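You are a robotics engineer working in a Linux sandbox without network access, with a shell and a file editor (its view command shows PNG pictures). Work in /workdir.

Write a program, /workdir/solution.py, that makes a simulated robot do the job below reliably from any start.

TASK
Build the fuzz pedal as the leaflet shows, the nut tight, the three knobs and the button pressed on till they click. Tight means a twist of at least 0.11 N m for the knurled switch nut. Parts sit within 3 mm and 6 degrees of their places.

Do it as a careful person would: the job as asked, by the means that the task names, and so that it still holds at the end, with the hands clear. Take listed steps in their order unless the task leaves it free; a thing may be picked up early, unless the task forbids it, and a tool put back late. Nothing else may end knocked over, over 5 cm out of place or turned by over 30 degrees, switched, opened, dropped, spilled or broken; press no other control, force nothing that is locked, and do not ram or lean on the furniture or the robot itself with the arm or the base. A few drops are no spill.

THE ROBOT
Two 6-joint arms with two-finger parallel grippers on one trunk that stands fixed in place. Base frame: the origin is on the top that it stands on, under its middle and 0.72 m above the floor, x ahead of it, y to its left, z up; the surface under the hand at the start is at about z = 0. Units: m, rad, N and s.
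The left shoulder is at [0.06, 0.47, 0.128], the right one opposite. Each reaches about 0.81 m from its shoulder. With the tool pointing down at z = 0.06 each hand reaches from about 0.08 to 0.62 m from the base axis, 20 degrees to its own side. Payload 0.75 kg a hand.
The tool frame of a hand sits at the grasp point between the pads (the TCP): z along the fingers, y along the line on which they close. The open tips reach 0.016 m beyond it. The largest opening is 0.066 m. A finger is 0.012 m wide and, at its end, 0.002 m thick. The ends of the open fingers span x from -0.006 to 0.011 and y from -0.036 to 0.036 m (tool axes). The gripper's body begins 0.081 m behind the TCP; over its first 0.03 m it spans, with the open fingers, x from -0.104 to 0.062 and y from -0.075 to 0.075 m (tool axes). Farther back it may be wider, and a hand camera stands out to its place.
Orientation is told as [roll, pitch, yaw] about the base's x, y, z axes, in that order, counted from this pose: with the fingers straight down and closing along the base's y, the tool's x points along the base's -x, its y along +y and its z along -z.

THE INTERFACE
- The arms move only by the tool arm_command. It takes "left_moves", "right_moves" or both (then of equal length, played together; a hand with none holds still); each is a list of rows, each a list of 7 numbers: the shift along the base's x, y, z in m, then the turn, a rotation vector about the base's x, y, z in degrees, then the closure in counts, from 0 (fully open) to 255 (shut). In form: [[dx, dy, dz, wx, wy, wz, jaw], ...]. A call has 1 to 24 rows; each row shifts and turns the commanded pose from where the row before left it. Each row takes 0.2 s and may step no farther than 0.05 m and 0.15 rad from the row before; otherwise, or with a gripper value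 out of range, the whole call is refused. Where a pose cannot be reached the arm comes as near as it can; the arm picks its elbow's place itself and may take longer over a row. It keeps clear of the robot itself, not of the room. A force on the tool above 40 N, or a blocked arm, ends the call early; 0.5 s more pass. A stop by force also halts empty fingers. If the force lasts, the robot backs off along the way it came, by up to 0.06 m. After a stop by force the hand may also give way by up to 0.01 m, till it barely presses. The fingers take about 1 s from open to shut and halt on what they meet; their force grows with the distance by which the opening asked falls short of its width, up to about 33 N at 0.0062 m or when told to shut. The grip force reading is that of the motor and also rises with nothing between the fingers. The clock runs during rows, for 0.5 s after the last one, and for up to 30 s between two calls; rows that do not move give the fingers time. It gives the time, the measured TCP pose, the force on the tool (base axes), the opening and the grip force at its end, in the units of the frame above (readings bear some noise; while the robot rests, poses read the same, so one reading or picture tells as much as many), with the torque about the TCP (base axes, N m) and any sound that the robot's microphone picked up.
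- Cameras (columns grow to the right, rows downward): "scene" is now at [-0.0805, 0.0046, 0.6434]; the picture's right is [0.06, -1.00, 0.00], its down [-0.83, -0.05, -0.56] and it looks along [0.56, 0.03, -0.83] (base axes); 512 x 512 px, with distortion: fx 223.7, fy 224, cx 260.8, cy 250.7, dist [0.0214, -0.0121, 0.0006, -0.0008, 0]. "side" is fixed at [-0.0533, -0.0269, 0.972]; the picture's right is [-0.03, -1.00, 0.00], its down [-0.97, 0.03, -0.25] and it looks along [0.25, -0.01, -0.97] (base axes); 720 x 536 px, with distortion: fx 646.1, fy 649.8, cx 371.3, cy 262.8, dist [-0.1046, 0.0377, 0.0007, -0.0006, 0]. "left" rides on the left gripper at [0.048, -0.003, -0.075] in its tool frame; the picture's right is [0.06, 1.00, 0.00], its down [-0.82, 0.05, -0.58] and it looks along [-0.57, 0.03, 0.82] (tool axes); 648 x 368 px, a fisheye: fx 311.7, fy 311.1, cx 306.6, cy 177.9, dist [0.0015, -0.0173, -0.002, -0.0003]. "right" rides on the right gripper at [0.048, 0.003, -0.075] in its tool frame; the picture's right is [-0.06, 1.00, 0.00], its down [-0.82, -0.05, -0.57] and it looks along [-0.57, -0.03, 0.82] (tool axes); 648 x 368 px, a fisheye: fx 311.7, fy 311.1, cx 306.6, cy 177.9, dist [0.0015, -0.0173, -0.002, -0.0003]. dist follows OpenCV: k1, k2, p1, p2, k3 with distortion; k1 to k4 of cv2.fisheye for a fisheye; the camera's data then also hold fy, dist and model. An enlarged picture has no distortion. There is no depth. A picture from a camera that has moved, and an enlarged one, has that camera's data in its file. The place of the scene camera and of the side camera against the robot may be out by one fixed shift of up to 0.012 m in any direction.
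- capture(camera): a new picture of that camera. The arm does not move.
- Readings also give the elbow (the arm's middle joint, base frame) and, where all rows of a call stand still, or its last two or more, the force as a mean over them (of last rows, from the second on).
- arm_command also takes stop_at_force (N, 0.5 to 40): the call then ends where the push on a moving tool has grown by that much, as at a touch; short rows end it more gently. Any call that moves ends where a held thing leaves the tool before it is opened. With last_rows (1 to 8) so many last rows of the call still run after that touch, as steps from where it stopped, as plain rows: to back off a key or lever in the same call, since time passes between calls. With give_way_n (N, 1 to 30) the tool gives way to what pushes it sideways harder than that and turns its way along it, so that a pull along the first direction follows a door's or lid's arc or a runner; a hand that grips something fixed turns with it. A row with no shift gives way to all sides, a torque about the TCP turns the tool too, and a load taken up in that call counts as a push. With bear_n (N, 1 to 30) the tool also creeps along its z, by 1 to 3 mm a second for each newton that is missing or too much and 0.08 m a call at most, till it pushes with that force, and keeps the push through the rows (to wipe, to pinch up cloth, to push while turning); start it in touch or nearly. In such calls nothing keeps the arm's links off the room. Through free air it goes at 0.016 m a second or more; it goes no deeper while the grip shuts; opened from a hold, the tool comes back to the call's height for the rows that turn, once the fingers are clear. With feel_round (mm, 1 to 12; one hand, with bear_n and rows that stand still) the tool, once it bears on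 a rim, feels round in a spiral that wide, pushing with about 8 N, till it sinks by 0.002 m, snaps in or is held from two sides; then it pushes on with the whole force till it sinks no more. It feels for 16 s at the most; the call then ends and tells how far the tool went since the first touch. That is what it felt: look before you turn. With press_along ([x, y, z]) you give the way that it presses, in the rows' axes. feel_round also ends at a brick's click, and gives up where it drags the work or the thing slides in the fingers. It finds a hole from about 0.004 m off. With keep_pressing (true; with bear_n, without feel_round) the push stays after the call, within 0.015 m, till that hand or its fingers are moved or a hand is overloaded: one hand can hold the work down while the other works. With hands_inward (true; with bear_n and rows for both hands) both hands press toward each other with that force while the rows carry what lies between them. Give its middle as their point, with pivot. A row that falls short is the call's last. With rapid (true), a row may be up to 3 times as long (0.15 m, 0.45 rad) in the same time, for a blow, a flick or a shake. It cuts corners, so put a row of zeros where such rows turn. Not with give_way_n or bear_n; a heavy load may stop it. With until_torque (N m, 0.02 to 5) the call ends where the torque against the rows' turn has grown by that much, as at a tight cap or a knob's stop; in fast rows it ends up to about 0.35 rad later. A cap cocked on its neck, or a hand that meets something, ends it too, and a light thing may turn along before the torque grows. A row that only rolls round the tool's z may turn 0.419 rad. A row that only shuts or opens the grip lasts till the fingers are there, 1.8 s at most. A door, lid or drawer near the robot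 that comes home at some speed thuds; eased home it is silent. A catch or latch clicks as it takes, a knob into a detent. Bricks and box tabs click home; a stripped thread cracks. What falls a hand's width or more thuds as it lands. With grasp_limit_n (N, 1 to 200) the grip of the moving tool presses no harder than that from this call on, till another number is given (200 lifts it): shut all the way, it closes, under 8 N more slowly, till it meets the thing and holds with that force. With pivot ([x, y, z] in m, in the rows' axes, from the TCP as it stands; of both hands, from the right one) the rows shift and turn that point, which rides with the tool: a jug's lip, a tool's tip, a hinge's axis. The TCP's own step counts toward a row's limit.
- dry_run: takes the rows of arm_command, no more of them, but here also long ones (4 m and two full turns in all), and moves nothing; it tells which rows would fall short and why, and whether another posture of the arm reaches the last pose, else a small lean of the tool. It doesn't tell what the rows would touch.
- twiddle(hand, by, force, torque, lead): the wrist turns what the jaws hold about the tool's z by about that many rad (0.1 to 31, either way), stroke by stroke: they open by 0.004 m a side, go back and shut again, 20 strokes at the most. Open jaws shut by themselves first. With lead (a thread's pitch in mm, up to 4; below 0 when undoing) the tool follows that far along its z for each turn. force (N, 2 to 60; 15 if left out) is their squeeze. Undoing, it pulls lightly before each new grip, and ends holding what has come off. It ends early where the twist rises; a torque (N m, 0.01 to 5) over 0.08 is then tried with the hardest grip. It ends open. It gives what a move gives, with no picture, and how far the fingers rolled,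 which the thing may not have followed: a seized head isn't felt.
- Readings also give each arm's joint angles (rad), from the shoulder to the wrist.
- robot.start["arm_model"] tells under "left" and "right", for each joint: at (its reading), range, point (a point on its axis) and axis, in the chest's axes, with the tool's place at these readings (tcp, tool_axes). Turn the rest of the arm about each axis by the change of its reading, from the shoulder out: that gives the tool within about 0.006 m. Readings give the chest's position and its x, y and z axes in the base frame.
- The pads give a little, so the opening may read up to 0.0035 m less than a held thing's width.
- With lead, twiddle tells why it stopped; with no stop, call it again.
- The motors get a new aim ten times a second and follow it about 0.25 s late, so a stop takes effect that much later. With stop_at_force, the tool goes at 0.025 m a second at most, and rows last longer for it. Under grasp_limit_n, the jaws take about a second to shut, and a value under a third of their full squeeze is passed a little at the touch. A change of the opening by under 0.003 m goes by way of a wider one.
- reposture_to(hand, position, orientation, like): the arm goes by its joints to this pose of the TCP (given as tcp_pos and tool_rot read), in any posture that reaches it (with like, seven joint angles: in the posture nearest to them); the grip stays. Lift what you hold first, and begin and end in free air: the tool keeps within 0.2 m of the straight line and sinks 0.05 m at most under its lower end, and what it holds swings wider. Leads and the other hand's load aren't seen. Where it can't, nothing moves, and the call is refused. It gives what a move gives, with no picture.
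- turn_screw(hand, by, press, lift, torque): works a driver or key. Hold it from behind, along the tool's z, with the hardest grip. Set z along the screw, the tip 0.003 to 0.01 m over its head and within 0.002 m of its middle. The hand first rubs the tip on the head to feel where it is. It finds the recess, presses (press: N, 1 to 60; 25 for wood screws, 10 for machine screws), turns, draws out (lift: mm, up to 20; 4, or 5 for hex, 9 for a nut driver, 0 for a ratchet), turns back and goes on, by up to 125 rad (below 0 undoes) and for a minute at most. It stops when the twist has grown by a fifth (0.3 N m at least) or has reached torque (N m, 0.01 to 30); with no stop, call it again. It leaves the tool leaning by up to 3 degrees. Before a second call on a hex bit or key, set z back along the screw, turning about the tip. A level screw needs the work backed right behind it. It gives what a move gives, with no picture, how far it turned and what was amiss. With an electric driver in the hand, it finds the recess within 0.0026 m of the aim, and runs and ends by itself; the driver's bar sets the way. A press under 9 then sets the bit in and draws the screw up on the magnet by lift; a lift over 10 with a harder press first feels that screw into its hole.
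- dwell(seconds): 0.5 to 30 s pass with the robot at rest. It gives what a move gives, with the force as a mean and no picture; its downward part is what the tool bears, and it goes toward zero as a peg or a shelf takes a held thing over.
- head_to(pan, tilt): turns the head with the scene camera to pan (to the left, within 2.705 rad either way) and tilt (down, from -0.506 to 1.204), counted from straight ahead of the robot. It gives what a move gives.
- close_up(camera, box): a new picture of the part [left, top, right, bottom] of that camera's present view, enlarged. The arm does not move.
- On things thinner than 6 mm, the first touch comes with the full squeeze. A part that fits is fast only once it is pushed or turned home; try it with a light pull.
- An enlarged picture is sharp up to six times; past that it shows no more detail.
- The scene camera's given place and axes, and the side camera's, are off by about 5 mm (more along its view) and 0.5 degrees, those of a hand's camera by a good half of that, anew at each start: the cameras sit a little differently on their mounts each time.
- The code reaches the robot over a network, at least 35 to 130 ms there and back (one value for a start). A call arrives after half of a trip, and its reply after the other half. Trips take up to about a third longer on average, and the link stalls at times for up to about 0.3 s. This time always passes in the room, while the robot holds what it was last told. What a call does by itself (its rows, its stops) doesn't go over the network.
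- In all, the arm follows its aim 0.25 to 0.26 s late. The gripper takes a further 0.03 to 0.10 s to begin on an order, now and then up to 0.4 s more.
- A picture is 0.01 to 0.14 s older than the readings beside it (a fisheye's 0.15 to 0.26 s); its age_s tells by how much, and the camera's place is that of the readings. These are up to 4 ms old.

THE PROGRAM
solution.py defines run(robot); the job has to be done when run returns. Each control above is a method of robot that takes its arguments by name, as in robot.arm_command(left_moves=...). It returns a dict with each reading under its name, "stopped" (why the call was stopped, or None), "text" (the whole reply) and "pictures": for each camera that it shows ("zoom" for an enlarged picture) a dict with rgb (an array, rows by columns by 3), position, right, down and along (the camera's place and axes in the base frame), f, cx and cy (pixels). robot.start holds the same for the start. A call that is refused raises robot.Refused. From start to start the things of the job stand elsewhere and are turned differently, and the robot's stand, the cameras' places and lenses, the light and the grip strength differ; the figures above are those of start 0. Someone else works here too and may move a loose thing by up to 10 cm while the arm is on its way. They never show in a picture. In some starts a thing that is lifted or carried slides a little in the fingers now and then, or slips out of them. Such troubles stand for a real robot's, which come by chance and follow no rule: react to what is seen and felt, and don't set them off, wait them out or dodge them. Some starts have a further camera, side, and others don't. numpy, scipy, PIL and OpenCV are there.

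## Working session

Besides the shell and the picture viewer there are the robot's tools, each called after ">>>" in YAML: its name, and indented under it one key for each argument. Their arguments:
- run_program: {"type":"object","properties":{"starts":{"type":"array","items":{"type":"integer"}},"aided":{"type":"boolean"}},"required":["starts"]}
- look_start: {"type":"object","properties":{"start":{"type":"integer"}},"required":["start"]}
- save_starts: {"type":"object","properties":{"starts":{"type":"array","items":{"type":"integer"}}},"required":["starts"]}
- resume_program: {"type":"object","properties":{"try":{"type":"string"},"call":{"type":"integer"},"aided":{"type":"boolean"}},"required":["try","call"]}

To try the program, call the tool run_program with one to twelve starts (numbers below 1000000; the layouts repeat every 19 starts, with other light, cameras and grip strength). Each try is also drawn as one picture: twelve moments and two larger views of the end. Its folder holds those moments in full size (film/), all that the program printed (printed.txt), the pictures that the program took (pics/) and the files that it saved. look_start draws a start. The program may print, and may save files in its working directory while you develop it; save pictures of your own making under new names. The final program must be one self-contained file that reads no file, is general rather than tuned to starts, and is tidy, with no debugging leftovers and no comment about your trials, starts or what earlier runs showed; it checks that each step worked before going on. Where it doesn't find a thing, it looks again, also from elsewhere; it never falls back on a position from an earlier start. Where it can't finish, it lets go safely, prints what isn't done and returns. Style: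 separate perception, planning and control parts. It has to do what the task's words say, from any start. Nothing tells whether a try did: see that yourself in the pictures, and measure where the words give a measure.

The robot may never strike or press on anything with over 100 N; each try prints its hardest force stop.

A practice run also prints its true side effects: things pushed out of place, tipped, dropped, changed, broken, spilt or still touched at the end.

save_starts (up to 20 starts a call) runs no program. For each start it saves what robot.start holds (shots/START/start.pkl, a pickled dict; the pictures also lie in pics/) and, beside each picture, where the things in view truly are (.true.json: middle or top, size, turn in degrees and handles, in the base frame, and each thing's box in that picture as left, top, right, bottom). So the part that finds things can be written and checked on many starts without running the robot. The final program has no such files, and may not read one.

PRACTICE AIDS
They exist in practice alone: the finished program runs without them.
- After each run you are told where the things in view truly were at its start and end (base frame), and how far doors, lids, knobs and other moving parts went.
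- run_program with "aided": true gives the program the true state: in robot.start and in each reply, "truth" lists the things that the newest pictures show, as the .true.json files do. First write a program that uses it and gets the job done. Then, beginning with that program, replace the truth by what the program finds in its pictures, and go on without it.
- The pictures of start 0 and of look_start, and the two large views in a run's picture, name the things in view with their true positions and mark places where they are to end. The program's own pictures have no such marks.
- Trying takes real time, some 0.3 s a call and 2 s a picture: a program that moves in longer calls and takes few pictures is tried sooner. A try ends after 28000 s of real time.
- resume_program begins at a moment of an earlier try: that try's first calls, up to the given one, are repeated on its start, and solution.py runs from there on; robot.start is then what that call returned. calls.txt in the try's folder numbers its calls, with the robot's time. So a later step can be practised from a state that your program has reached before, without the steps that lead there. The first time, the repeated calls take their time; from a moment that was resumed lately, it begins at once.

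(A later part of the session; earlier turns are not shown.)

>>> run_program:
  starts: [0]
  aided: true

```text
start 0: the program ran to its end; ended at 5 s after 17 calls; force stops 0; side effects: none; picture: runs/002_start0/film.png
truly, at the start (base frame, m): pedal base middle [0.178, -0.026, 0.029], turned 69.0 degrees; block battery middle [0.26, 0.122, 0.014], turned -4.0 degrees; circuit board middle [0.121, 0.114, 0.022], turned 174.0 degrees; pedal shell middle [0.087, 0.259, 0.02], turned -113.0 degrees; nylon washer middle [0.16, -0.12, 0.017], turned -90.0 degrees; knurled switch nut middle [0.361, -0.065, 0.004], turned 97.0 degrees; footswitch button middle [0.076, 0.042, 0.006], turned 155.0 degrees; blue pedal knob middle [0.132, -0.16, 0.016], turned 103.0 degrees; red pedal knob middle [0.101, -0.262, 0.008], turned -121.0 degrees; cream pedal knob middle [0.358, 0.025, 0.008], turned -82.0 degrees; boom microphone middle [0.38, -0.17, 0.287], turned 90.0 degrees; pedal leaflet middle [0.504, -0.02, 0.133], turned -90.0 degrees; knob board middle [0.19, -0.175, 0.008], turned -90.0 degrees; case board middle [0.205, 0.23, 0.008], turned -90.0 degrees
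truly, at the end (base frame, m): pedal base middle [0.178, -0.026, 0.029], turned 69.0 degrees; block battery middle [0.26, 0.122, 0.014], turned -4.0 degrees; circuit board middle [0.121, 0.114, 0.022], turned 174.0 degrees; pedal shell middle [0.087, 0.259, 0.02], turned -113.0 degrees; nylon washer middle [0.16, -0.12, 0.017], turned -90.0 degrees; knurled switch nut middle [0.361, -0.065, 0.004], turned 97.0 degrees; footswitch button middle [0.076, 0.042, 0.006], turned 155.0 degrees; blue pedal knob middle [0.132, -0.16, 0.016], turned 103.0 degrees; red pedal knob middle [0.101, -0.262, 0.008], turned -121.0 degrees; cream pedal knob middle [0.358, 0.025, 0.008], turned -82.0 degrees; pickup leaflet middle [0.504, 0.405, 0.133], turned -90.0 degrees; boom microphone middle [0.38, -0.17, 0.287], turned 90.0 degrees; case board middle [0.205, 0.23, 0.008], turned -90.0 degrees; knob board middle [0.19, -0.175, 0.008], turned -90.0 degrees
cy': 258.1, 'age_s': 0.051, 'rgb': (512, 512, 3)}
3.71 times; it has an f, cx and cy of its own
{'position': array([-0.0533, -0.0269,  0.972 ]), 'right': array([-0.0259, -0.9997,  0.    ]), 'down': array([-0.9686,  0.0251, -0.2472]), 'along': array([ 0.2472, -0.0064, -0.969 ]), 'f': 2400.2, 'cx': 744.5, 'cy': 995.4, 'age_s': 0.077, 'rgb': (540, 720, 3)}
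3.74 times; it has an f, cx and cy of its own
{'position': array([-0.0533, -0.0269,  0.972 ]), 'right': array([-0.0259, -0.9997,  0.    ]), 'down': array([-0.9686,  0.0251, -0.2472]), 'along': array([ 0.2472, -0.0064, -0.969 ]), 'f': 2414.7, 'cx': 173.5, 'cy': 998.2, 'age_s': 0.075, 'rgb': (540, 720, 3)}
4.93 times; it has an f, cx and cy of its own
{'position': array([-0.0533, -0.0269,  0.972 ]), 'right': array([-0.0259, -0.9997,  0.    ]), 'down': array([-0.9686,  0.0251, -0.2472]), 'along': array([ 0.2472, -0.0064, -0.969 ]), 'f': 3185.0, 'cx': 391.1, 'cy': 210.0, 'age_s': 0.108, 'rgb': (540, 720, 3)}
5.99 times; it has an f, cx and cy of its own
{'position': array([-0.0533, -0.0269,  0.972 ]), 'right': array([-0.0259, -0.9997,  0.    ]), 'down': array([-0.9686,  0.0251, -0.2472]), 'along': array([ 0.2472, -0.0064, -0.969 ]), 'f': 3871.8, 'cx': 879.8, 'cy': -42.9, 'age_s': 0.076, 'rgb': (540, 720, 3)}
4.84 times; it has an f, cx and cy of its own
{'position': array([-0.0533, -0.0269,  0.972 ]), 'right': array([-0.0259, -0.9997,  0.    ]), 'down': array([-0.9686,  0.0251, -0.2472]), 'along': array([ 0.2472, -0.0064, -0.969 ]), 'f': 3127.7, 'cx': 1323.1, 'cy': -83.2, 'age_s': 0.099, 'rgb': (540, 720, 3)}
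5.09 times; it has an f, cx and cy of its own
{'position': array([-0.0533, -0.0269,  0.972 ]), 'right': array([-0.0259, -0.9997,  0.    ]), 'down': array([-0.9686,  0.0251, -0.2472]), 'along': array([ 0.2472, -0.0064, -0.969 ]), 'f': 3286.9, 'cx': -145.9, 'cy': 105.9, 'age_s': 0.067, 'rgb': (540, 720, 3)}
6.51 times; it has an f, cx and cy of its own
{'position': array([-0.0533, -0.0269,  0.972 ]), 'right': array([-0.0259, -0.9997,  0.    ]), 'down': array([-0.9686,  0.0251, -0.2472]), 'along': array([ 0.2472, -0.0064, -0.969 ]), 'f': 4203.2, 'cx': 466.5, 'cy': 905.1, 'age_s': 0.09, 'rgb': (540, 720, 3)}
6.45 times; it has an f, cx and cy of its own
{'position': array([-0.0533, -0.0269,  0.972 ]), 'right': array([-0.0259, -0.9997,  0.    ]), 'down': array([-0.9686,  0.0251, -0.2472]), 'along': array([ 0.2472, -0.0064, -0.969 ]), 'f': 4167.1, 'cx': 1180.3, 'cy': 547.0, 'age_s': 0.058, 'rgb': (540, 720, 3)}
```

```bash
cd /workdir; ls -R runs/002_start0; cat runs/002_start0/printed.txt | head -90; cat runs/002_start0/calls.txt
```

```text
runs/002_start0:
calls.txt
film
film.png
pics
printed.txt
solution.py

runs/002_start0/film:
00_0s.png
01_0s.png
02_0s.png
03_3s.png
04_3s.png
05_3s.png
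06_3s.png
07_3s.png
08_3s.png
09_5s.png
10_5s.png
11_5s.png

runs/002_start0/pics:
000_left.json
000_left.png
000_right.json
000_right.png
000_scene.json
000_scene.png
000_side.json
000_side.png
002_scene.json
002_scene.png
003_side.json
003_side.png
005_zoom.json
005_zoom.png
006_zoom.json
006_zoom.png
007_zoom.json
007_zoom.png
008_zoom.json
008_zoom.png
009_zoom.json
009_zoom.png
010_zoom.json
010_zoom.png
011_zoom.json
011_zoom.png
012_zoom.json
012_zoom.png
013_zoom.json
013_zoom.png
014_zoom.json
014_zoom.png
015_zoom.json
015_zoom.png
016_zoom.json
016_zoom.png
017_zoom.json
017_zoom.png
dict_keys(['stopped', 'text', 't', 'left_tcp_pos', 'left_tool_rot', 'left_force', 'left_torque', 'left_gripper_width', 'left_finger_force', 'left_joint angles', 'left_elbow', 'right_tcp_pos', 'right_tool_rot', 'right_force', 'right_torque', 'right_gripper_width', 'right_finger_force', 'right_joint angles', 'right_elbow', 'chest position', 'chest axes', 'head pan, tilt', 'truth', 'pictures', 'arm_model'])
['Refused', 'start']
t: 2.4
left_tcp_pos: [0.291, 0.3555, 0.3083]
left_tool_rot: [0.002, 0.007, 0.0]
left_force: [6.8, -3.5, 4.4]
left_torque: [-0.15, -0.29, 0.03]
left_gripper_width: 0.0662
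left_finger_force: 0.0
left_joint angles: [0.459, -0.298, 0.0, 1.613, 0.003, 1.833, 0.457]
left_elbow: [0.0299, 0.4838, 0.4309]
right_tcp_pos: [0.2, -0.437, 0.3204]
right_tool_rot: [0.0, 0.003, 0.002]
right_force: [4.2, 1.5, 5.0]
right_torque: [0.01, -0.36, -0.03]
right_gripper_width: 0.066
right_finger_force: 0.1
right_joint angles: [0.23, -0.642, 0.0, 1.815, 0.0, 1.974, 0.229]
right_elbow: [-0.0696, -0.5005, 0.404]
left joints allow a turn about the tool's z of: [3.491, -2.618]
right joints allow a turn about the tool's z of: [2.793, -3.142]
chest position: [-0.0, -0.0001, 0.1279]
chest axes: [[1.0, 0.0, 0.0], [0.0, 1.0, 0.0], [0.0, 0.0, 1.0]]
head pan, tilt: [0.058, 0.977]
dict_keys([])
taken
dict_keys(['stopped', 'text', 'taken', 'truth', 'pictures'])
t: 3.9
left_tcp_pos: [0.2907, 0.3558, 0.308]
left_tool_rot: [0.002, 0.009, -0.002]
left_force: [6.9, -3.6, 4.1]
left_torque: [-0.11, -0.31, 0.02]
left_gripper_width: 0.0662
left_finger_force: 0.1
left_joint angles: [0.457, -0.298, 0.0, 1.614, 0.003, 1.834, 0.456]
left_elbow: [0.0299, 0.4838, 0.4309]
right_tcp_pos: [0.1997, -0.4375, 0.32]
right_tool_rot: [0.0, 0.005, 0.002]
right_force: [4.1, 2.3, 5.5]
right_torque: [-0.02, -0.38, -0.06]
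right_gripper_width: 0.066
right_finger_force: 0.0
right_joint angles: [0.229, -0.642, 0.0, 1.817, 0.0, 1.974, 0.225]
right_elbow: [-0.0691, -0.5001, 0.4048]
chest position: [-0.0, -0.0001, 0.1279]
chest axes: [[1.0, 0.0, 0.0], [0.0, 1.0, 0.0], [0.0, 0.0, 1.0]]
head pan, tilt: [0.0, 0.75]
dict_keys([])
2.85 times; it has an f, cx and cy of its own
{'position': array([-0.0658,  0.    ,  0.6632]), 'right': array([ 4.e-04, -1.e+00,  0.e+00]), 'down': array([-6.824e-01, -2.000e-04, -7.310e-01]), 'along': array([ 7.310e-01,  3.000e-04, -6.824e-01]), 'f': 638.2, 'cx': 258.0, 'cy': 258.1, 'age_s': 0.051, 'rgb': (512, 512, 3)}
3.71 times; it has an f, cx and cy of its own
{'position': array([-0.0533, -0.0269,  0.972 ]), 'right': array([-0.0259, -0.9997,  0.    ]), 'down': array([-0.9686,  0.0251, -0.2472]), 'along': array([ 0.2472, -0.0064, -0.969 ]), 'f': 2400.2, 'cx': 744.5, 'cy': 995.4, 'age_s': 0.077, 'rgb': (540, 720, 3)}
3.74 times; it has an f, cx and cy of its own
{'position': array([-0.0533, -0.0269,  0.972 ]), 'right': array([-0.0259, -0.9997,  0.    ]), 'down': array([-0.9686,  0.0251, -0.2472]), 'along': array([ 0.2472, -0.0064, -0.969 ]), 'f': 2414.7, 'cx': 173.5, 'cy': 998.2, 'age_s': 0.075, 'rgb': (540, 720, 3)}
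4.93 times; it has an f, cx and cy of its own
{'position': array([-0.0533, -0.0269,  0.972 ]), 'right': array([-0.0259, -0.9997,  0.    ]), 'down': array([-0.9686,  0.0251, -0.2472]), 'along': array([ 0.2472, -0.0064, -0.969 ]), 'f': 3185.0, 'cx': 391.1, 'cy': 210.0, 'age_s': 0.108, 'rgb': (540, 720, 3)}
5.99 times; it has an f, cx and cy of its own
{'position': array([-0.0533, -0.0269,  0.972 ]), 'right': array([-0.0259, -0.9997,  0.    ]), 'down': array([-0.9686,  0.0251, -0.2472]), 'along': array([ 0.2472, -0.0064, -0.969 ]), 'f': 3871.8, 'cx': 879.8, 'cy': -42.9, 'age_s': 0.076, 'rgb': (540, 720, 3)}
4.84 times; it has an f, cx and cy of its own
{'position': array([-0.0533, -0.0269,  0.972 ]), 'right': array([-0.0259, -0.9997,  0.    ]), 'down': array([-0.9686,  0.0251, -0.2472]), 'along': array([ 0.2472, -0.0064, -0.969 ]), 'f': 3127.7, 'cx': 1323.1, 'cy': -83.2, 'age_s': 0.099, 'rgb': (540, 720, 3)}
5.09 times; it has an f, cx and cy of its own
{'position': array([-0.0533, -0.0269,  0.972 ]), 'right': array([-0.0259, -0.9997,  0.    ]), 'down': array([-0.9686,  0.0251, -0.2472]), 'along': array([ 0.2472, -0.0064, -0.969 ]), 'f': 3286.9, 'cx': -145.9, 'cy': 105.9, 'age_s': 0.067, 'rgb': (540, 720, 3)}
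6.51 times; it has an f, cx and cy of its own
{'position': array([-0.0533, -0.0269,  0.972 ]), 'right': array([-0.0259, -0.9997,  0.    ]), 'down': array([-0.9686,  0.0251, -0.2472]), 'along': array([ 0.2472, -0.0064, -0.969 ]), 'f': 4203.2, 'cx': 466.5, 'cy': 905.1, 'age_s': 0.09, 'rgb': (540, 720, 3)}
6.45 times; it has an f, cx and cy of its own
{'position': array([-0.0533, -0.0269,  0.972 ]), 'right': array([-0.0259, -0.9997,  0.    ]), 'down': array([-0.9686,  0.0251, -0.2472]), 'along': array([ 0.2472, -0.0064, -0.969 ]), 'f': 4167.1, 'cx': 1180.3, 'cy': 547.0, 'age_s': 0.058, 'rgb': (540, 720, 3)}
1 2.4 s arm_command
2 2.5 s capture
3 2.6 s capture
4 3.9 s head_to
5 4.0 s close_up
6 4.1 s close_up
7 4.2 s close_up
8 4.2 s close_up
9 4.3 s close_up
10 4.4 s close_up
11 4.6 s close_up
12 4.7 s close_up
13 4.8 s close_up
14 4.8 s close_up
15 5.0 s close_up
16 5.0 s close_up
17 5.1 s close_up
```

View /workdir/runs/002_start0/film.png

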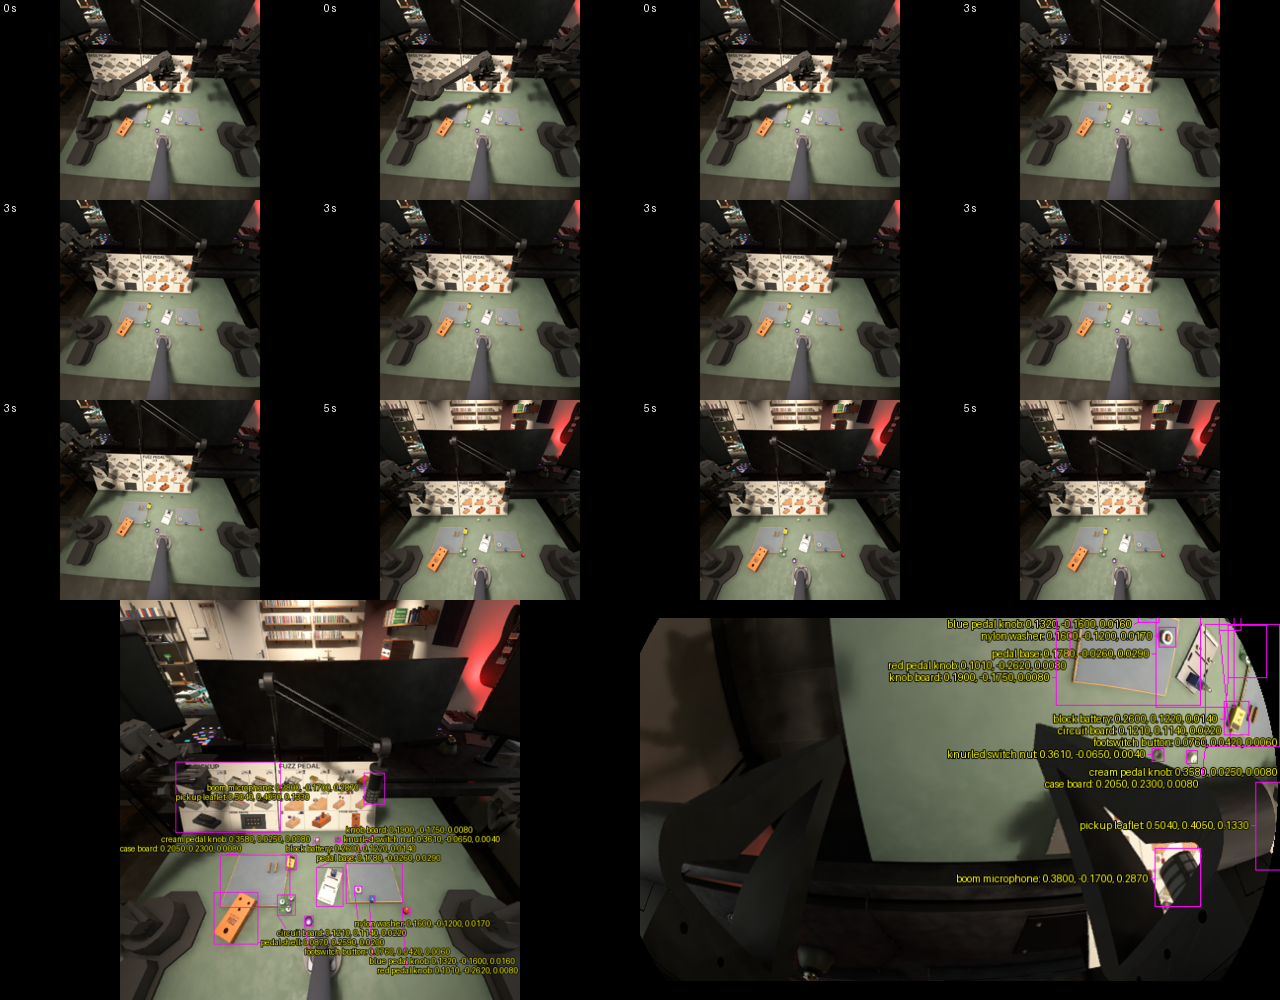

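```bash
cd /workdir; mkdir -p tools v; cat > tools/mont.py <<'EOF'
import sys, cv2, numpy as np
def mont(files,out,cols=2,scale=1.0,label=True):
    ims=[cv2.imread(f) for f in files]
    ims=[cv2.resize(i,None,fx=scale,fy=scale,interpolation=cv2.INTER_AREA if scale<1 else cv2.INTER_CUBIC) for i in ims]
    h=max(i.shape[0] for i in ims); w=max(i.shape[1] for i in ims)
    rows=(len(ims)+cols-1)//cols
    M=np.zeros((rows*h,cols*w,3),np.uint8)
    for k,i in enumerate(ims):
        y,x=(k//cols)*h,(k%cols)*w
        M[y:y+i.shape[0],x:x+i.shape[1]]=i
        if label: cv2.putText(M,'/'.join(files[k].split('/')[-1:]),(x+3,y+14),0,0.45,(0,255,255),1)
    cv2.imwrite(out,M)
if __name__=='__main__':
    mont(sys.argv[4:],sys.argv[1],int(sys.argv[2]),float(sys.argv[3]))
EOF
P=runs/002_start0/pics; python3 tools/mont.py v/a.png 2 1 $P/006_zoom.png $P/007_zoom.png $P/008_zoom.png $P/009_zoom.png;  python3 tools/mont.py v/b.png 2 1 $P/01[0-1]_zoom.png; python3 tools/mont.py v/c.png 2 1 $P/01[2-7]_zoom.png
```

```text
(no output)
```

View /workdir/v/a.png

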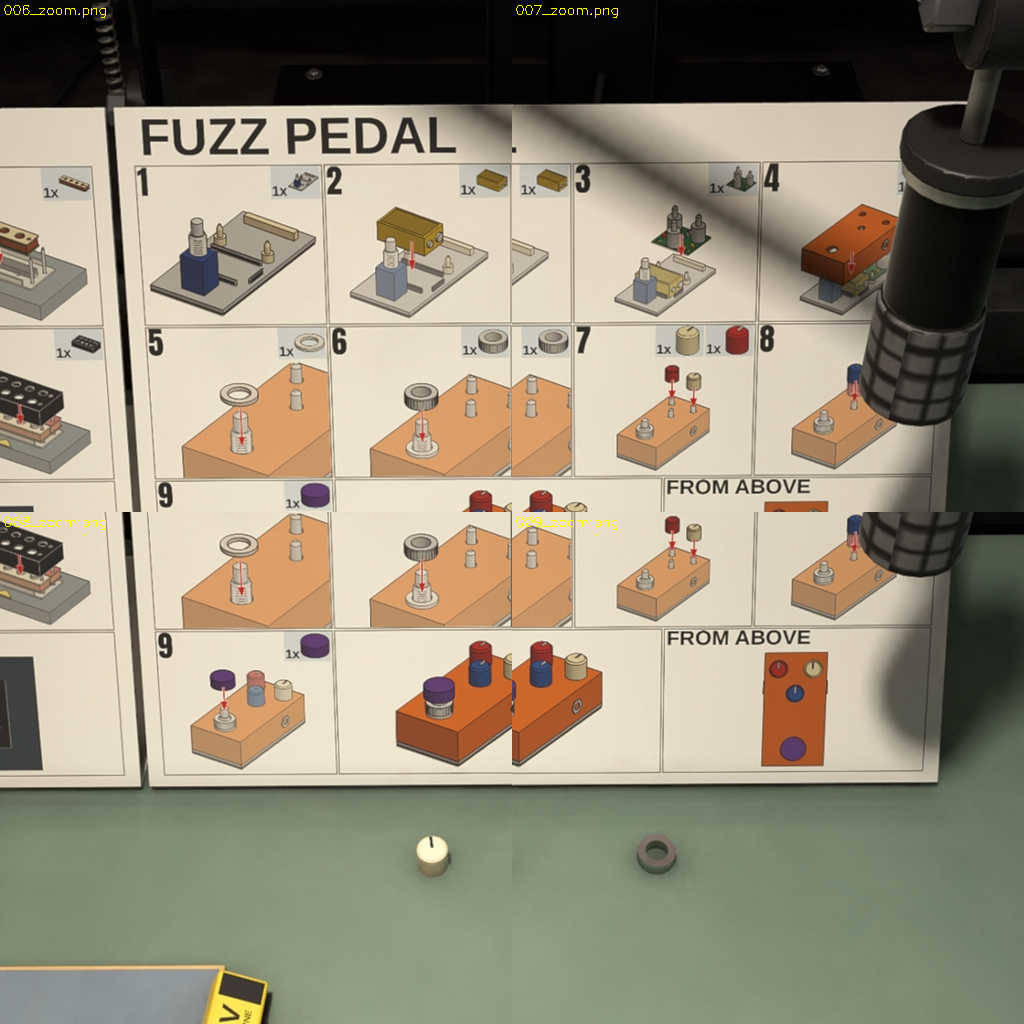

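View /workdir/v/b.png

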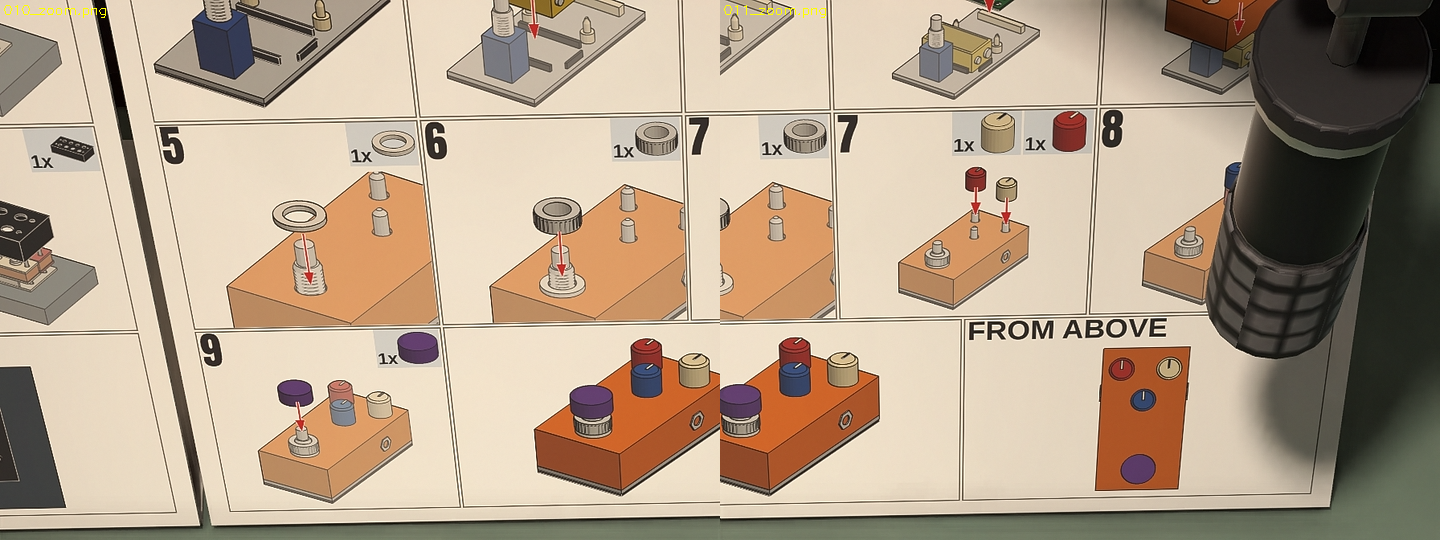

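View /workdir/v/c.png

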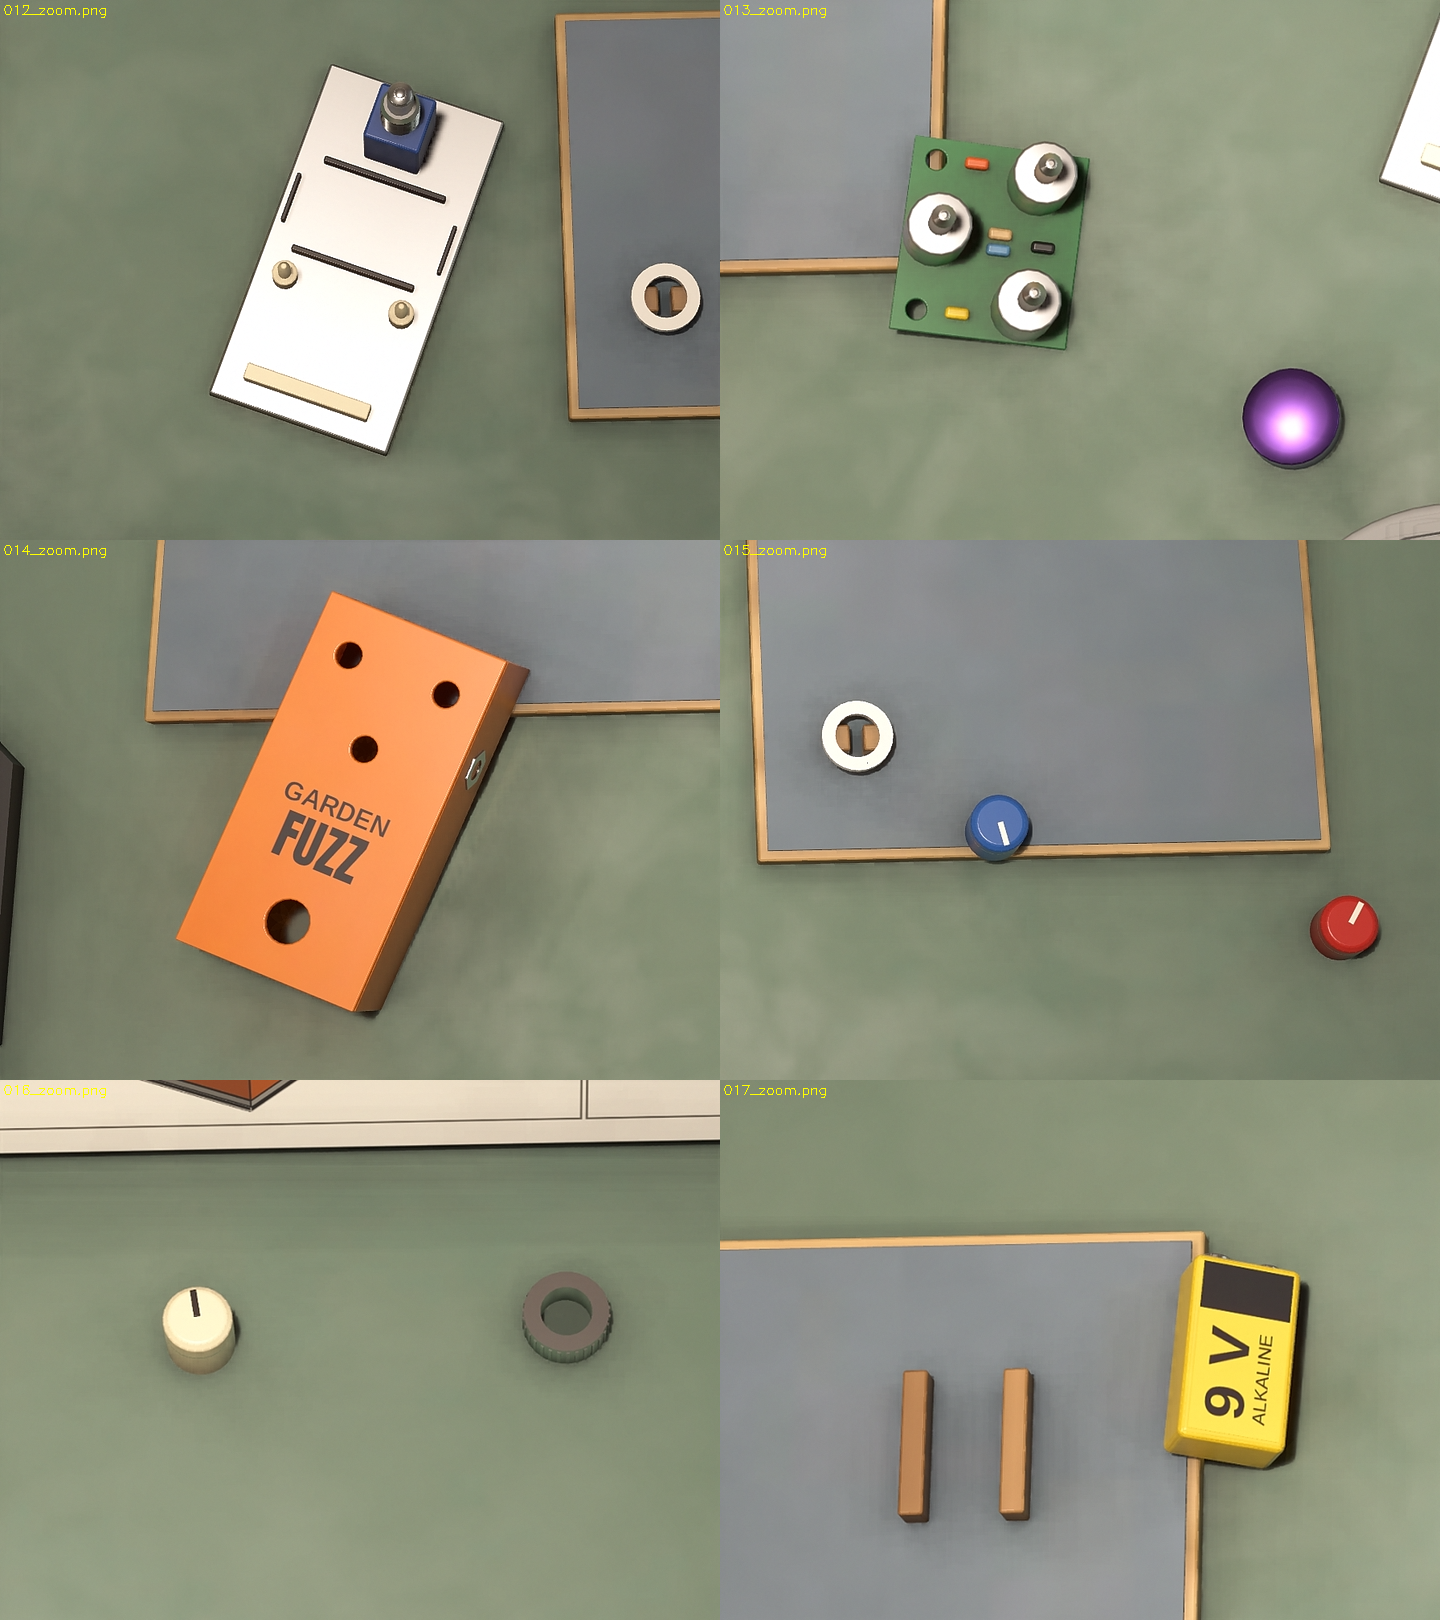

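```bash
cd /workdir; python3 - <<'EOF'
import cv2, numpy as np
ims=[cv2.imread(f'shots/{s}/pics/000_scene.png')[90:400,40:480] for s in range(1,13)]
M=np.vstack([np.hstack(ims[i*3:i*3+3]) for i in range(4)])
cv2.imwrite('v/a.png',M)
import pickle
for s in range(19):
    d=pickle.load(open(f'shots/{s}/start.pkl','rb'))
    p=d['pictures']
    print(s,d['left_tcp_pos'],d['right_tcp_pos'],d['head pan, tilt'],p['scene']['position'],p['scene']['f'],p['left']['f'],p['left']['cx'],p['left']['cy'],p['right']['f'],p['side']['position'],p['side']['f'],p['side']['rgb'].shape[:2], d['arm_model']['left']['point'][1])
EOF
```

```text
0 [0.2886, -0.0031, 0.2117] [0.2885, -0.3031, 0.3172] [0.058, 0.977] [-0.0805  0.0046  0.6434] 223.7 311.7 306.6 177.9 311.7 [-0.0533 -0.0269  0.972 ] 646.1 (536, 720) [0.06, 0.47, 0.0]
1 [0.3146, 0.2761, 0.3226] [0.3415, -0.0895, 0.2126] [0.195, 1.073] [-0.089   0.014   0.6362] 219.2 311.7 306.6 177.9 311.7 [0.1176 0.1968 0.9871] 664.9 (536, 720) [0.06, 0.47, 0.0]
2 [0.3706, 0.1907, 0.2131] [0.2634, -0.1176, 0.2139] [0.098, 1.127] [-0.0924  0.0066  0.6324] 270.1 311.7 306.6 177.9 311.7 [-0.0418  0.2128  0.977 ] 664.9 (536, 720) [0.06, 0.47, 0.0]
3 [0.3521, 0.0256, 0.2116] [0.3882, -0.3144, 0.2145] [0.147, 1.115] [-0.0918  0.01    0.6332] 247.2 311.7 306.6 177.9 311.7 [ 0.3279 -0.116   1.01  ] 551.3 (536, 720) [0.06, 0.47, 0.0]
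4 [0.3374, 0.1014, 0.2127] [0.3081, -0.1714, 0.2432] [0.059, 1.082] [-0.0885  0.0042  0.6356] 251.4 311.7 306.6 177.9 311.7 [ 0.4188 -0.7243  0.5978] 538.2 (536, 720) [0.06, 0.47, 0.0]
5 [0.3057, 0.1771, 0.2521] [0.285, -0.0432, 0.2591] [0.115, 1.075] [-0.0883  0.0083  0.6361] 257.1 311.7 306.6 177.9 311.7 [-0.2438  0.636   0.6825] 635.8 (536, 720) [0.06, 0.47, 0.0]
6 [0.3374, 0.1033, 0.2505] [0.2598, -0.1246, 0.2762] [0.162, 1.134] [-0.0935  0.0108  0.6319] 256.8 311.7 306.6 177.9 311.7 [-0.0095  0.0731  0.9602] 664.9 (536, 720) [0.06, 0.47, 0.0]
7 [0.3717, 0.1892, 0.2133] [0.3395, -0.0962, 0.2128] [0.164, 1.073] [-0.0886  0.0118  0.6362] 239.0 311.7 306.6 177.9 311.7 [ 0.1191 -0.1243  0.9844] 664.9 (536, 720) [0.06, 0.47, 0.0]
8 [0.3245, 0.1367, 0.2134] [0.3752, -0.1821, 0.2136] [0.124, 1.077] [-0.0885  0.0088  0.6359] 270.1 311.7 306.6 177.9 311.7 [0.2    0.0807 0.9976] 575.0 (536, 720) [0.06, 0.47, 0.0]
9 [0.3286, 0.1277, 0.2687] [0.3265, -0.1331, 0.2138] [0.143, 0.946] [-0.0788  0.0116  0.646 ] 221.3 311.7 306.6 177.9 311.7 [ 0.0793 -0.1071  0.9301] 609.7 (536, 720) [0.06, 0.47, 0.0]
10 [0.3269, 0.1313, 0.2132] [0.3383, -0.0995, 0.2453] [0.265, 1.117] [-0.0937  0.0179  0.6331] 216.1 311.7 306.6 177.9 311.7 [0.105  0.1607 0.9919] 664.9 (536, 720) [0.06, 0.47, 0.0]
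11 [0.3952, 0.4697, 0.2033] [0.279, -0.3118, 0.308] [0.117, 0.97] [-0.0802  0.0095  0.6441] 244.0 311.7 306.6 177.9 311.7 [-0.2769 -0.5291  0.6215] 658.3 (536, 720) [0.06, 0.47, 0.0]
12 [0.3178, 0.1532, 0.236] [0.4309, -0.2154, 0.2413] [0.061, 1.201] [-0.0986  0.0038  0.6277] 243.1 311.7 306.6 177.9 311.7 [ 0.0018 -0.1062  1.0033] 664.9 (536, 720) [0.06, 0.47, 0.0]
13 [0.3444, 0.0754, 0.2399] [0.3735, -0.1847, 0.2133] [0.225, 0.976] [-0.0821  0.0178  0.6436] 249.3 311.7 306.6 177.9 311.7 [-0.0307 -0.1762  0.9804] 664.9 (536, 720) [0.06, 0.47, 0.0]
14 [0.3498, 0.0402, 0.2121] [0.4626, -0.261, 0.252] [-0.115, 1.061] [-0.0872 -0.0084  0.6371] 229.7 311.7 306.6 177.9 311.7 [-0.0956  0.0197  0.9522] 567.9 (536, 720) [0.06, 0.47, 0.0]
15 [0.2877, -0.0104, 0.2122] [0.3392, -0.4662, 0.3089] [-0.12, 1.127] [-0.0926 -0.0082  0.6323] 243.5 311.7 306.6 177.9 311.7 [ 0.0604 -0.0857  0.9919] 644.5 (536, 720) [0.06, 0.47, 0.0]
16 [0.3781, 0.1753, 0.213] [0.3291, -0.1264, 0.2132] [0.305, 1.056] [-0.0897  0.0221  0.6374] 267.3 311.7 306.6 177.9 311.7 [0.1004 0.3224 1.0089] 579.6 (536, 720) [0.06, 0.47, 0.0]
17 [0.3484, 0.0535, 0.2127] [0.4439, -0.3294, 0.2139] [0.021, 0.962] [-0.0791  0.0017  0.6447] 223.6 311.7 306.6 177.9 311.7 [-0.0842  0.0433  0.9907] 664.9 (536, 720) [0.06, 0.47, 0.0]
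18 [0.3363, 0.1056, 0.2529] [0.2445, -0.1538, 0.2141] [-0.087, 1.094] [-0.0897 -0.0062  0.6346] 212.9 311.7 306.6 177.9 311.7 [ 0.0726 -0.0561  0.9997] 591.7 (536, 720) [0.06, 0.47, 0.0]
```

View /workdir/v/a.png

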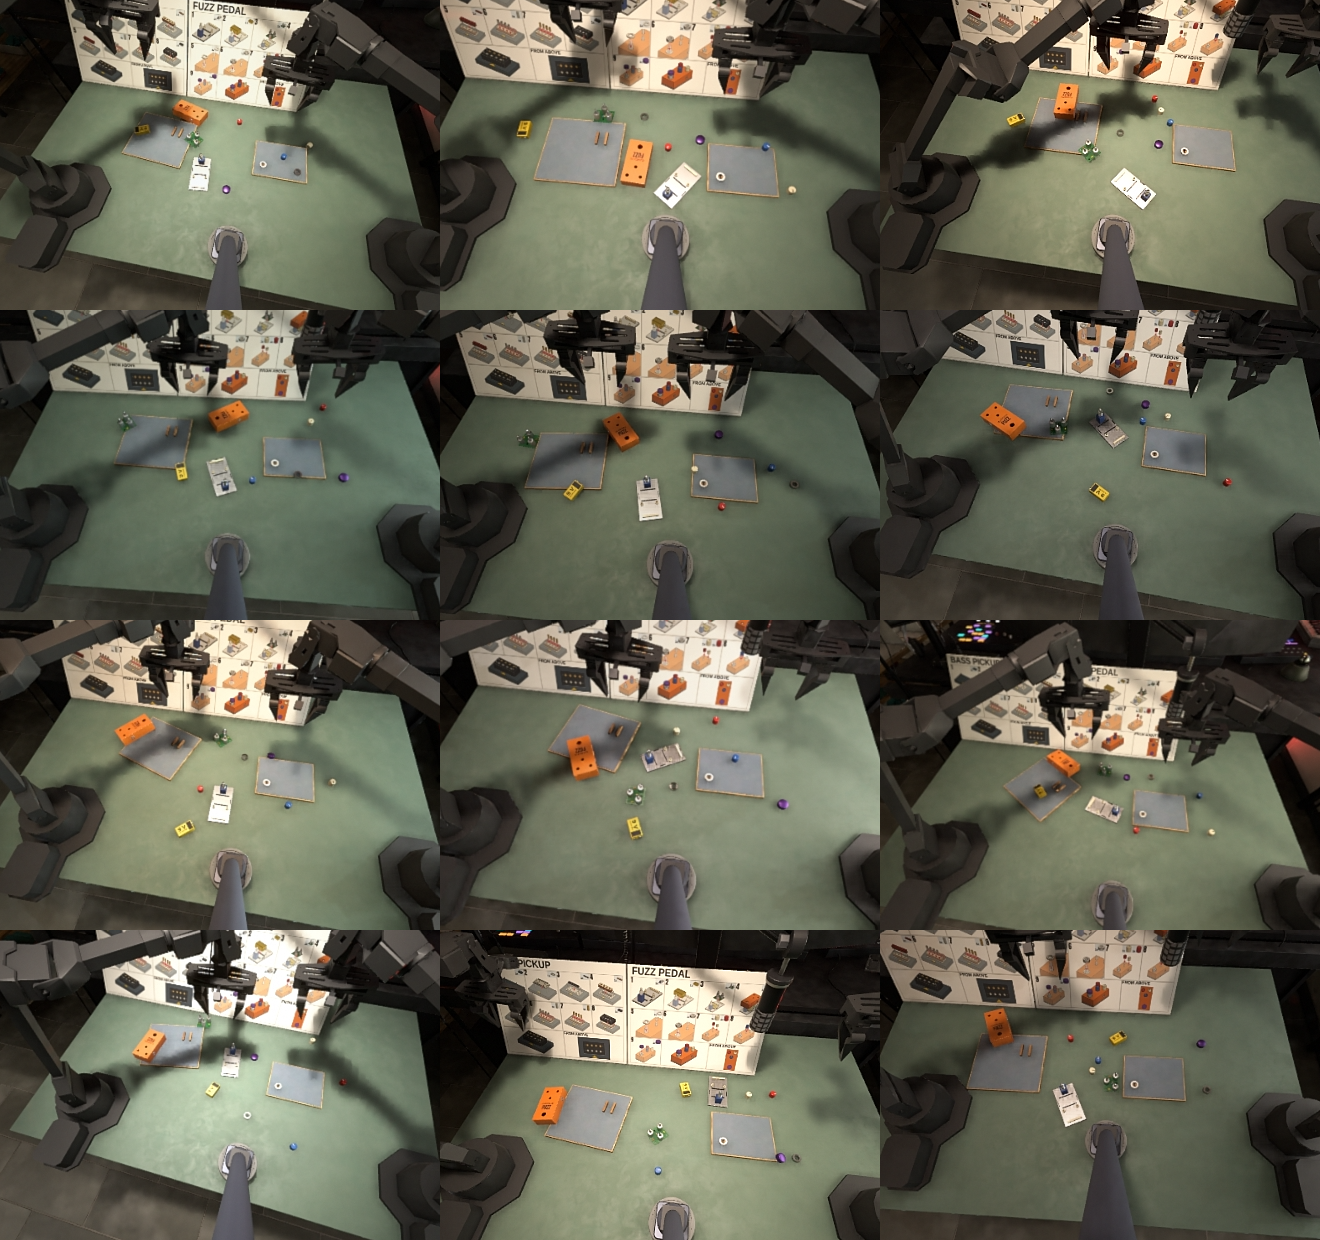

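```bash
cd /workdir; cat > solution.py <<'EOF'
import numpy as np, pickle, cv2, os, time
def rows_to(d,n,jaw=0): return [[*(np.array(d)/n),0,0,0,jaw]]*n
def run(robot):
    s=robot.start; log=[]
    print(os.getcwd(), os.path.exists('/workdir/tools/mont.py'), os.cpu_count())
    t=time.time(); a=np.random.rand(1000,1000); [cv2.GaussianBlur(a,(0,0),3) for _ in range(20)]; print('cpu',time.time()-t)
    dl=np.array([0.24,0.47,0.26])-s['left_tcp_pos']; dr=np.array([0.24,-0.47,0.26])-s['right_tcp_pos']
    # retract toward the shoulders first
    ul=np.array([0.06,0.47,0])-np.array(s['left_tcp_pos'])*[1,1,0]; ul*=0.08/np.linalg.norm(ul)
    ur=np.array([0.06,-0.47,0])-np.array(s['right_tcp_pos'])*[1,1,0]; ur*=0.12/np.linalg.norm(ur)
    r=robot.arm_command(left_moves=rows_to(ul,4)+rows_to(dl-ul,12), right_moves=rows_to(ur,4)+rows_to(dr-ur,12))
    r=robot.head_to(pan=0.0,tilt=1.1)
    r=robot.capture(camera='scene'); c=r['pictures']['scene']; f=c['f']
    truth=r.get('truth')
    def box(u,v,h): return [c['cx']+f*(u-h),c['cy']+f*(v-h),c['cx']+f*(u+h),c['cy']+f*(v+h)]
    for u in (-0.48,0,0.48):
        t=time.time(); r=robot.close_up(camera='scene',box=[int(round(x)) for x in box(u,-0.01,0.3)]); print(time.time()-t)
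    r=robot.close_up(camera='scene',box=[int(round(x)) for x in box(0.08,-0.52,0.4)])
    pickle.dump(truth,open('truth.pkl','wb'))
EOF
```

```text
(no output)
```

>>> run_program:
  starts: [1,2,3]
  aided: true

```text
start 1: the program ran to its end; ended at 6 s after 7 calls; force stops 0; side effects: none; picture: runs/003_start1/film.png
truly, at the start (base frame, m): pedal base middle [0.199, 0.118, 0.029], turned 95.0 degrees; block battery middle [0.315, 0.347, 0.017], turned 115.0 degrees; circuit board middle [0.316, 0.164, 0.023], turned 64.0 degrees; pedal shell middle [0.42, 0.205, 0.018], turned 162.0 degrees; nylon washer middle [0.26, -0.07, 0.017], turned -90.0 degrees; knurled switch nut middle [0.256, -0.178, 0.012], turned -106.0 degrees; footswitch button middle [0.161, 0.029, 0.006], turned -105.0 degrees; blue pedal knob middle [0.301, -0.133, 0.016], turned 93.0 degrees; red pedal knob middle [0.42, 0.026, 0.008], turned -52.0 degrees; cream pedal knob middle [0.366, -0.217, 0.008], turned -128.0 degrees; boom microphone middle [0.48, -0.12, 0.287], turned 90.0 degrees; knob board middle [0.29, -0.125, 0.008], turned -90.0 degrees; pedal leaflet middle [0.604, 0.03, 0.133], turned -90.0 degrees; case board middle [0.302, 0.277, 0.008], turned -96.0 degrees; pickup leaflet middle [0.604, 0.455, 0.133], turned -90.0 degrees
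truly, at the end (base frame, m): pedal base middle [0.199, 0.118, 0.029], turned 95.0 degrees; block battery middle [0.315, 0.347, 0.017], turned 115.0 degrees; circuit board middle [0.316, 0.164, 0.023], turned 64.0 degrees; pedal shell middle [0.42, 0.205, 0.018], turned 162.0 degrees; nylon washer middle [0.26, -0.07, 0.017], turned -90.0 degrees; knurled switch nut middle [0.256, -0.178, 0.012], turned -106.0 degrees; footswitch button middle [0.161, 0.029, 0.006], turned -105.0 degrees; blue pedal knob middle [0.301, -0.133, 0.016], turned 93.0 degrees; red pedal knob middle [0.42, 0.026, 0.008], turned -52.0 degrees; cream pedal knob middle [0.366, -0.217, 0.008], turned -128.0 degrees; case board middle [0.302, 0.277, 0.008], turned -96.0 degrees; pickup leaflet middle [0.604, 0.455, 0.133], turned -90.0 degrees; boom microphone middle [0.48, -0.12, 0.287], turned 90.0 degrees; knob board middle [0.29, -0.125, 0.008], turned -90.0 degrees
/workdir/runs/003_start1 True 2
cpu 0.4851865768432617
0.5948669910430908
0.5736589431762695
0.5843076705932617

start 2: the program ran to its end; ended at 6 s after 7 calls; force stops 0; side effects: none; picture: runs/003_start2/film.png
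truly, at the start (base frame, m): pedal base middle [0.136, -0.02, 0.029], turned -127.0 degrees; block battery middle [0.248, 0.39, 0.009], turned -175.0 degrees; circuit board middle [0.315, 0.193, 0.021], turned 90.0 degrees; pedal shell middle [0.178, 0.084, 0.014], turned 86.0 degrees; nylon washer middle [0.16, -0.12, 0.017], turned -90.0 degrees; knurled switch nut middle [0.322, 0.084, 0.004], turned -161.0 degrees; footswitch button middle [0.264, -0.07, 0.006], turned -157.0 degrees; blue pedal knob middle [0.253, -0.235, 0.016], turned 148.0 degrees; red pedal knob middle [0.233, 0.012, 0.008], turned 76.0 degrees; cream pedal knob middle [0.145, -0.29, 0.008], turned 95.0 degrees; boom microphone middle [0.38, -0.17, 0.287], turned 90.0 degrees; knob board middle [0.19, -0.175, 0.008], turned -90.0 degrees; case board middle [0.205, 0.23, 0.008], turned -90.0 degrees; pickup leaflet middle [0.504, 0.405, 0.133], turned -90.0 degrees; pedal leaflet middle [0.504, -0.02, 0.133], turned -90.0 degrees
truly, at the end (base frame, m): pedal base middle [0.136, -0.02, 0.029], turned -127.0 degrees; block battery middle [0.248, 0.39, 0.009], turned -175.0 degrees; circuit board middle [0.315, 0.193, 0.021], turned 90.0 degrees; pedal shell middle [0.178, 0.084, 0.014], turned 86.0 degrees; nylon washer middle [0.16, -0.12, 0.017], turned -90.0 degrees; knurled switch nut middle [0.322, 0.084, 0.004], turned -161.0 degrees; footswitch button middle [0.264, -0.07, 0.006], turned -157.0 degrees; blue pedal knob middle [0.253, -0.235, 0.016], turned 148.0 degrees; red pedal knob middle [0.233, 0.012, 0.008], turned 76.0 degrees; cream pedal knob middle [0.145, -0.29, 0.008], turned 95.0 degrees; pickup leaflet middle [0.504, 0.405, 0.133], turned -90.0 degrees; boom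 microphone middle [0.38, -0.17, 0.287], turned 90.0 degrees; case board middle [0.205, 0.23, 0.008], turned -90.0 degrees; knob board middle [0.19, -0.175, 0.008], turned -90.0 degrees
/workdir/runs/003_start2 True 2
cpu 0.7023499011993408
0.5836701393127441
0.6237790584564209
0.5301241874694824

start 3: the program ran to its end; ended at 6 s after 7 calls; force stops 0; side effects: none; picture: runs/003_start3/film.png
truly, at the start (base frame, m): pedal base middle [0.137, -0.039, 0.029], turned -35.0 degrees; block battery middle [0.3, 0.326, 0.009], turned -52.0 degrees; circuit board middle [0.226, 0.093, 0.025], turned -131.0 degrees; pedal shell middle [0.38, 0.187, 0.022], turned 92.0 degrees; nylon washer middle [0.26, -0.17, 0.017], turned -90.0 degrees; knurled switch nut middle [0.302, 0.014, 0.004], turned 112.0 degrees; footswitch button middle [0.279, -0.1, 0.006], turned -159.0 degrees; blue pedal knob middle [0.358, -0.13, 0.008], turned 150.0 degrees; red pedal knob middle [0.441, -0.08, 0.008], turned 166.0 degrees; cream pedal knob middle [0.396, -0.102, 0.008], turned -12.0 degrees; boom microphone middle [0.48, -0.22, 0.287], turned 90.0 degrees; knob board middle [0.29, -0.225, 0.008], turned -90.0 degrees; case board middle [0.305, 0.18, 0.008], turned -90.0 degrees; pedal leaflet middle [0.604, -0.07, 0.133], turned -90.0 degrees; pickup leaflet middle [0.604, 0.355, 0.133], turned -90.0 degrees
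truly, at the end (base frame, m): pedal base middle [0.137, -0.039, 0.029], turned -35.0 degrees; block battery middle [0.3, 0.326, 0.009], turned -52.0 degrees; circuit board middle [0.226, 0.093, 0.025], turned -131.0 degrees; pedal shell middle [0.38, 0.187, 0.022], turned 92.0 degrees; nylon washer middle [0.26, -0.17, 0.017], turned -90.0 degrees; knurled switch nut middle [0.302, 0.014, 0.004], turned 112.0 degrees; footswitch button middle [0.279, -0.1, 0.006], turned -159.0 degrees; blue pedal knob middle [0.358, -0.13, 0.008], turned 150.0 degrees; red pedal knob middle [0.441, -0.08, 0.008], turned 166.0 degrees; cream pedal knob middle [0.396, -0.102, 0.008], turned -12.0 degrees; boom microphone middle [0.48, -0.22, 0.287], turned 90.0 degrees; knob board middle [0.29, -0.225, 0.008], turned -90.0 degrees; case board middle [0.305, 0.18, 0.008], turned -90.0 degrees; pickup leaflet middle [0.604, 0.355, 0.133], turned -90.0 degrees
/workdir/runs/003_start3 True 2
cpu 1.2021422386169434
0.603949785232544
0.5578277111053467
0.5706169605255127
```

```bash
cd /workdir; ls runs runs/*_start1 runs/*_start1/pics; cat runs/*_start1/printed.txt; cat runs/*_start1/pics/004_zoom.json;  python3 tools/mont.py v/a.png 4 0.75 runs/*_start[123]/pics/00[4-7]_zoom.png
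```

```text
runs:
002_start0
003_start1
003_start2
003_start3

runs/003_start1:
calls.txt
film
film.png
pics
printed.txt
solution.py
truth.pkl

runs/003_start1/pics:
000_left.json
000_left.png
000_right.json
000_right.png
000_scene.json
000_scene.png
000_side.json
000_side.png
004_scene.json
004_scene.png
005_zoom.json
005_zoom.png
006_zoom.json
006_zoom.png
007_zoom.json
007_zoom.png
008_zoom.json
008_zoom.png
/workdir/runs/003_start1 True 2
cpu 0.4851865768432617
0.5948669910430908
0.5736589431762695
0.5843076705932617cat: 'runs/*_start1/pics/004_zoom.json': No such file or directory
```

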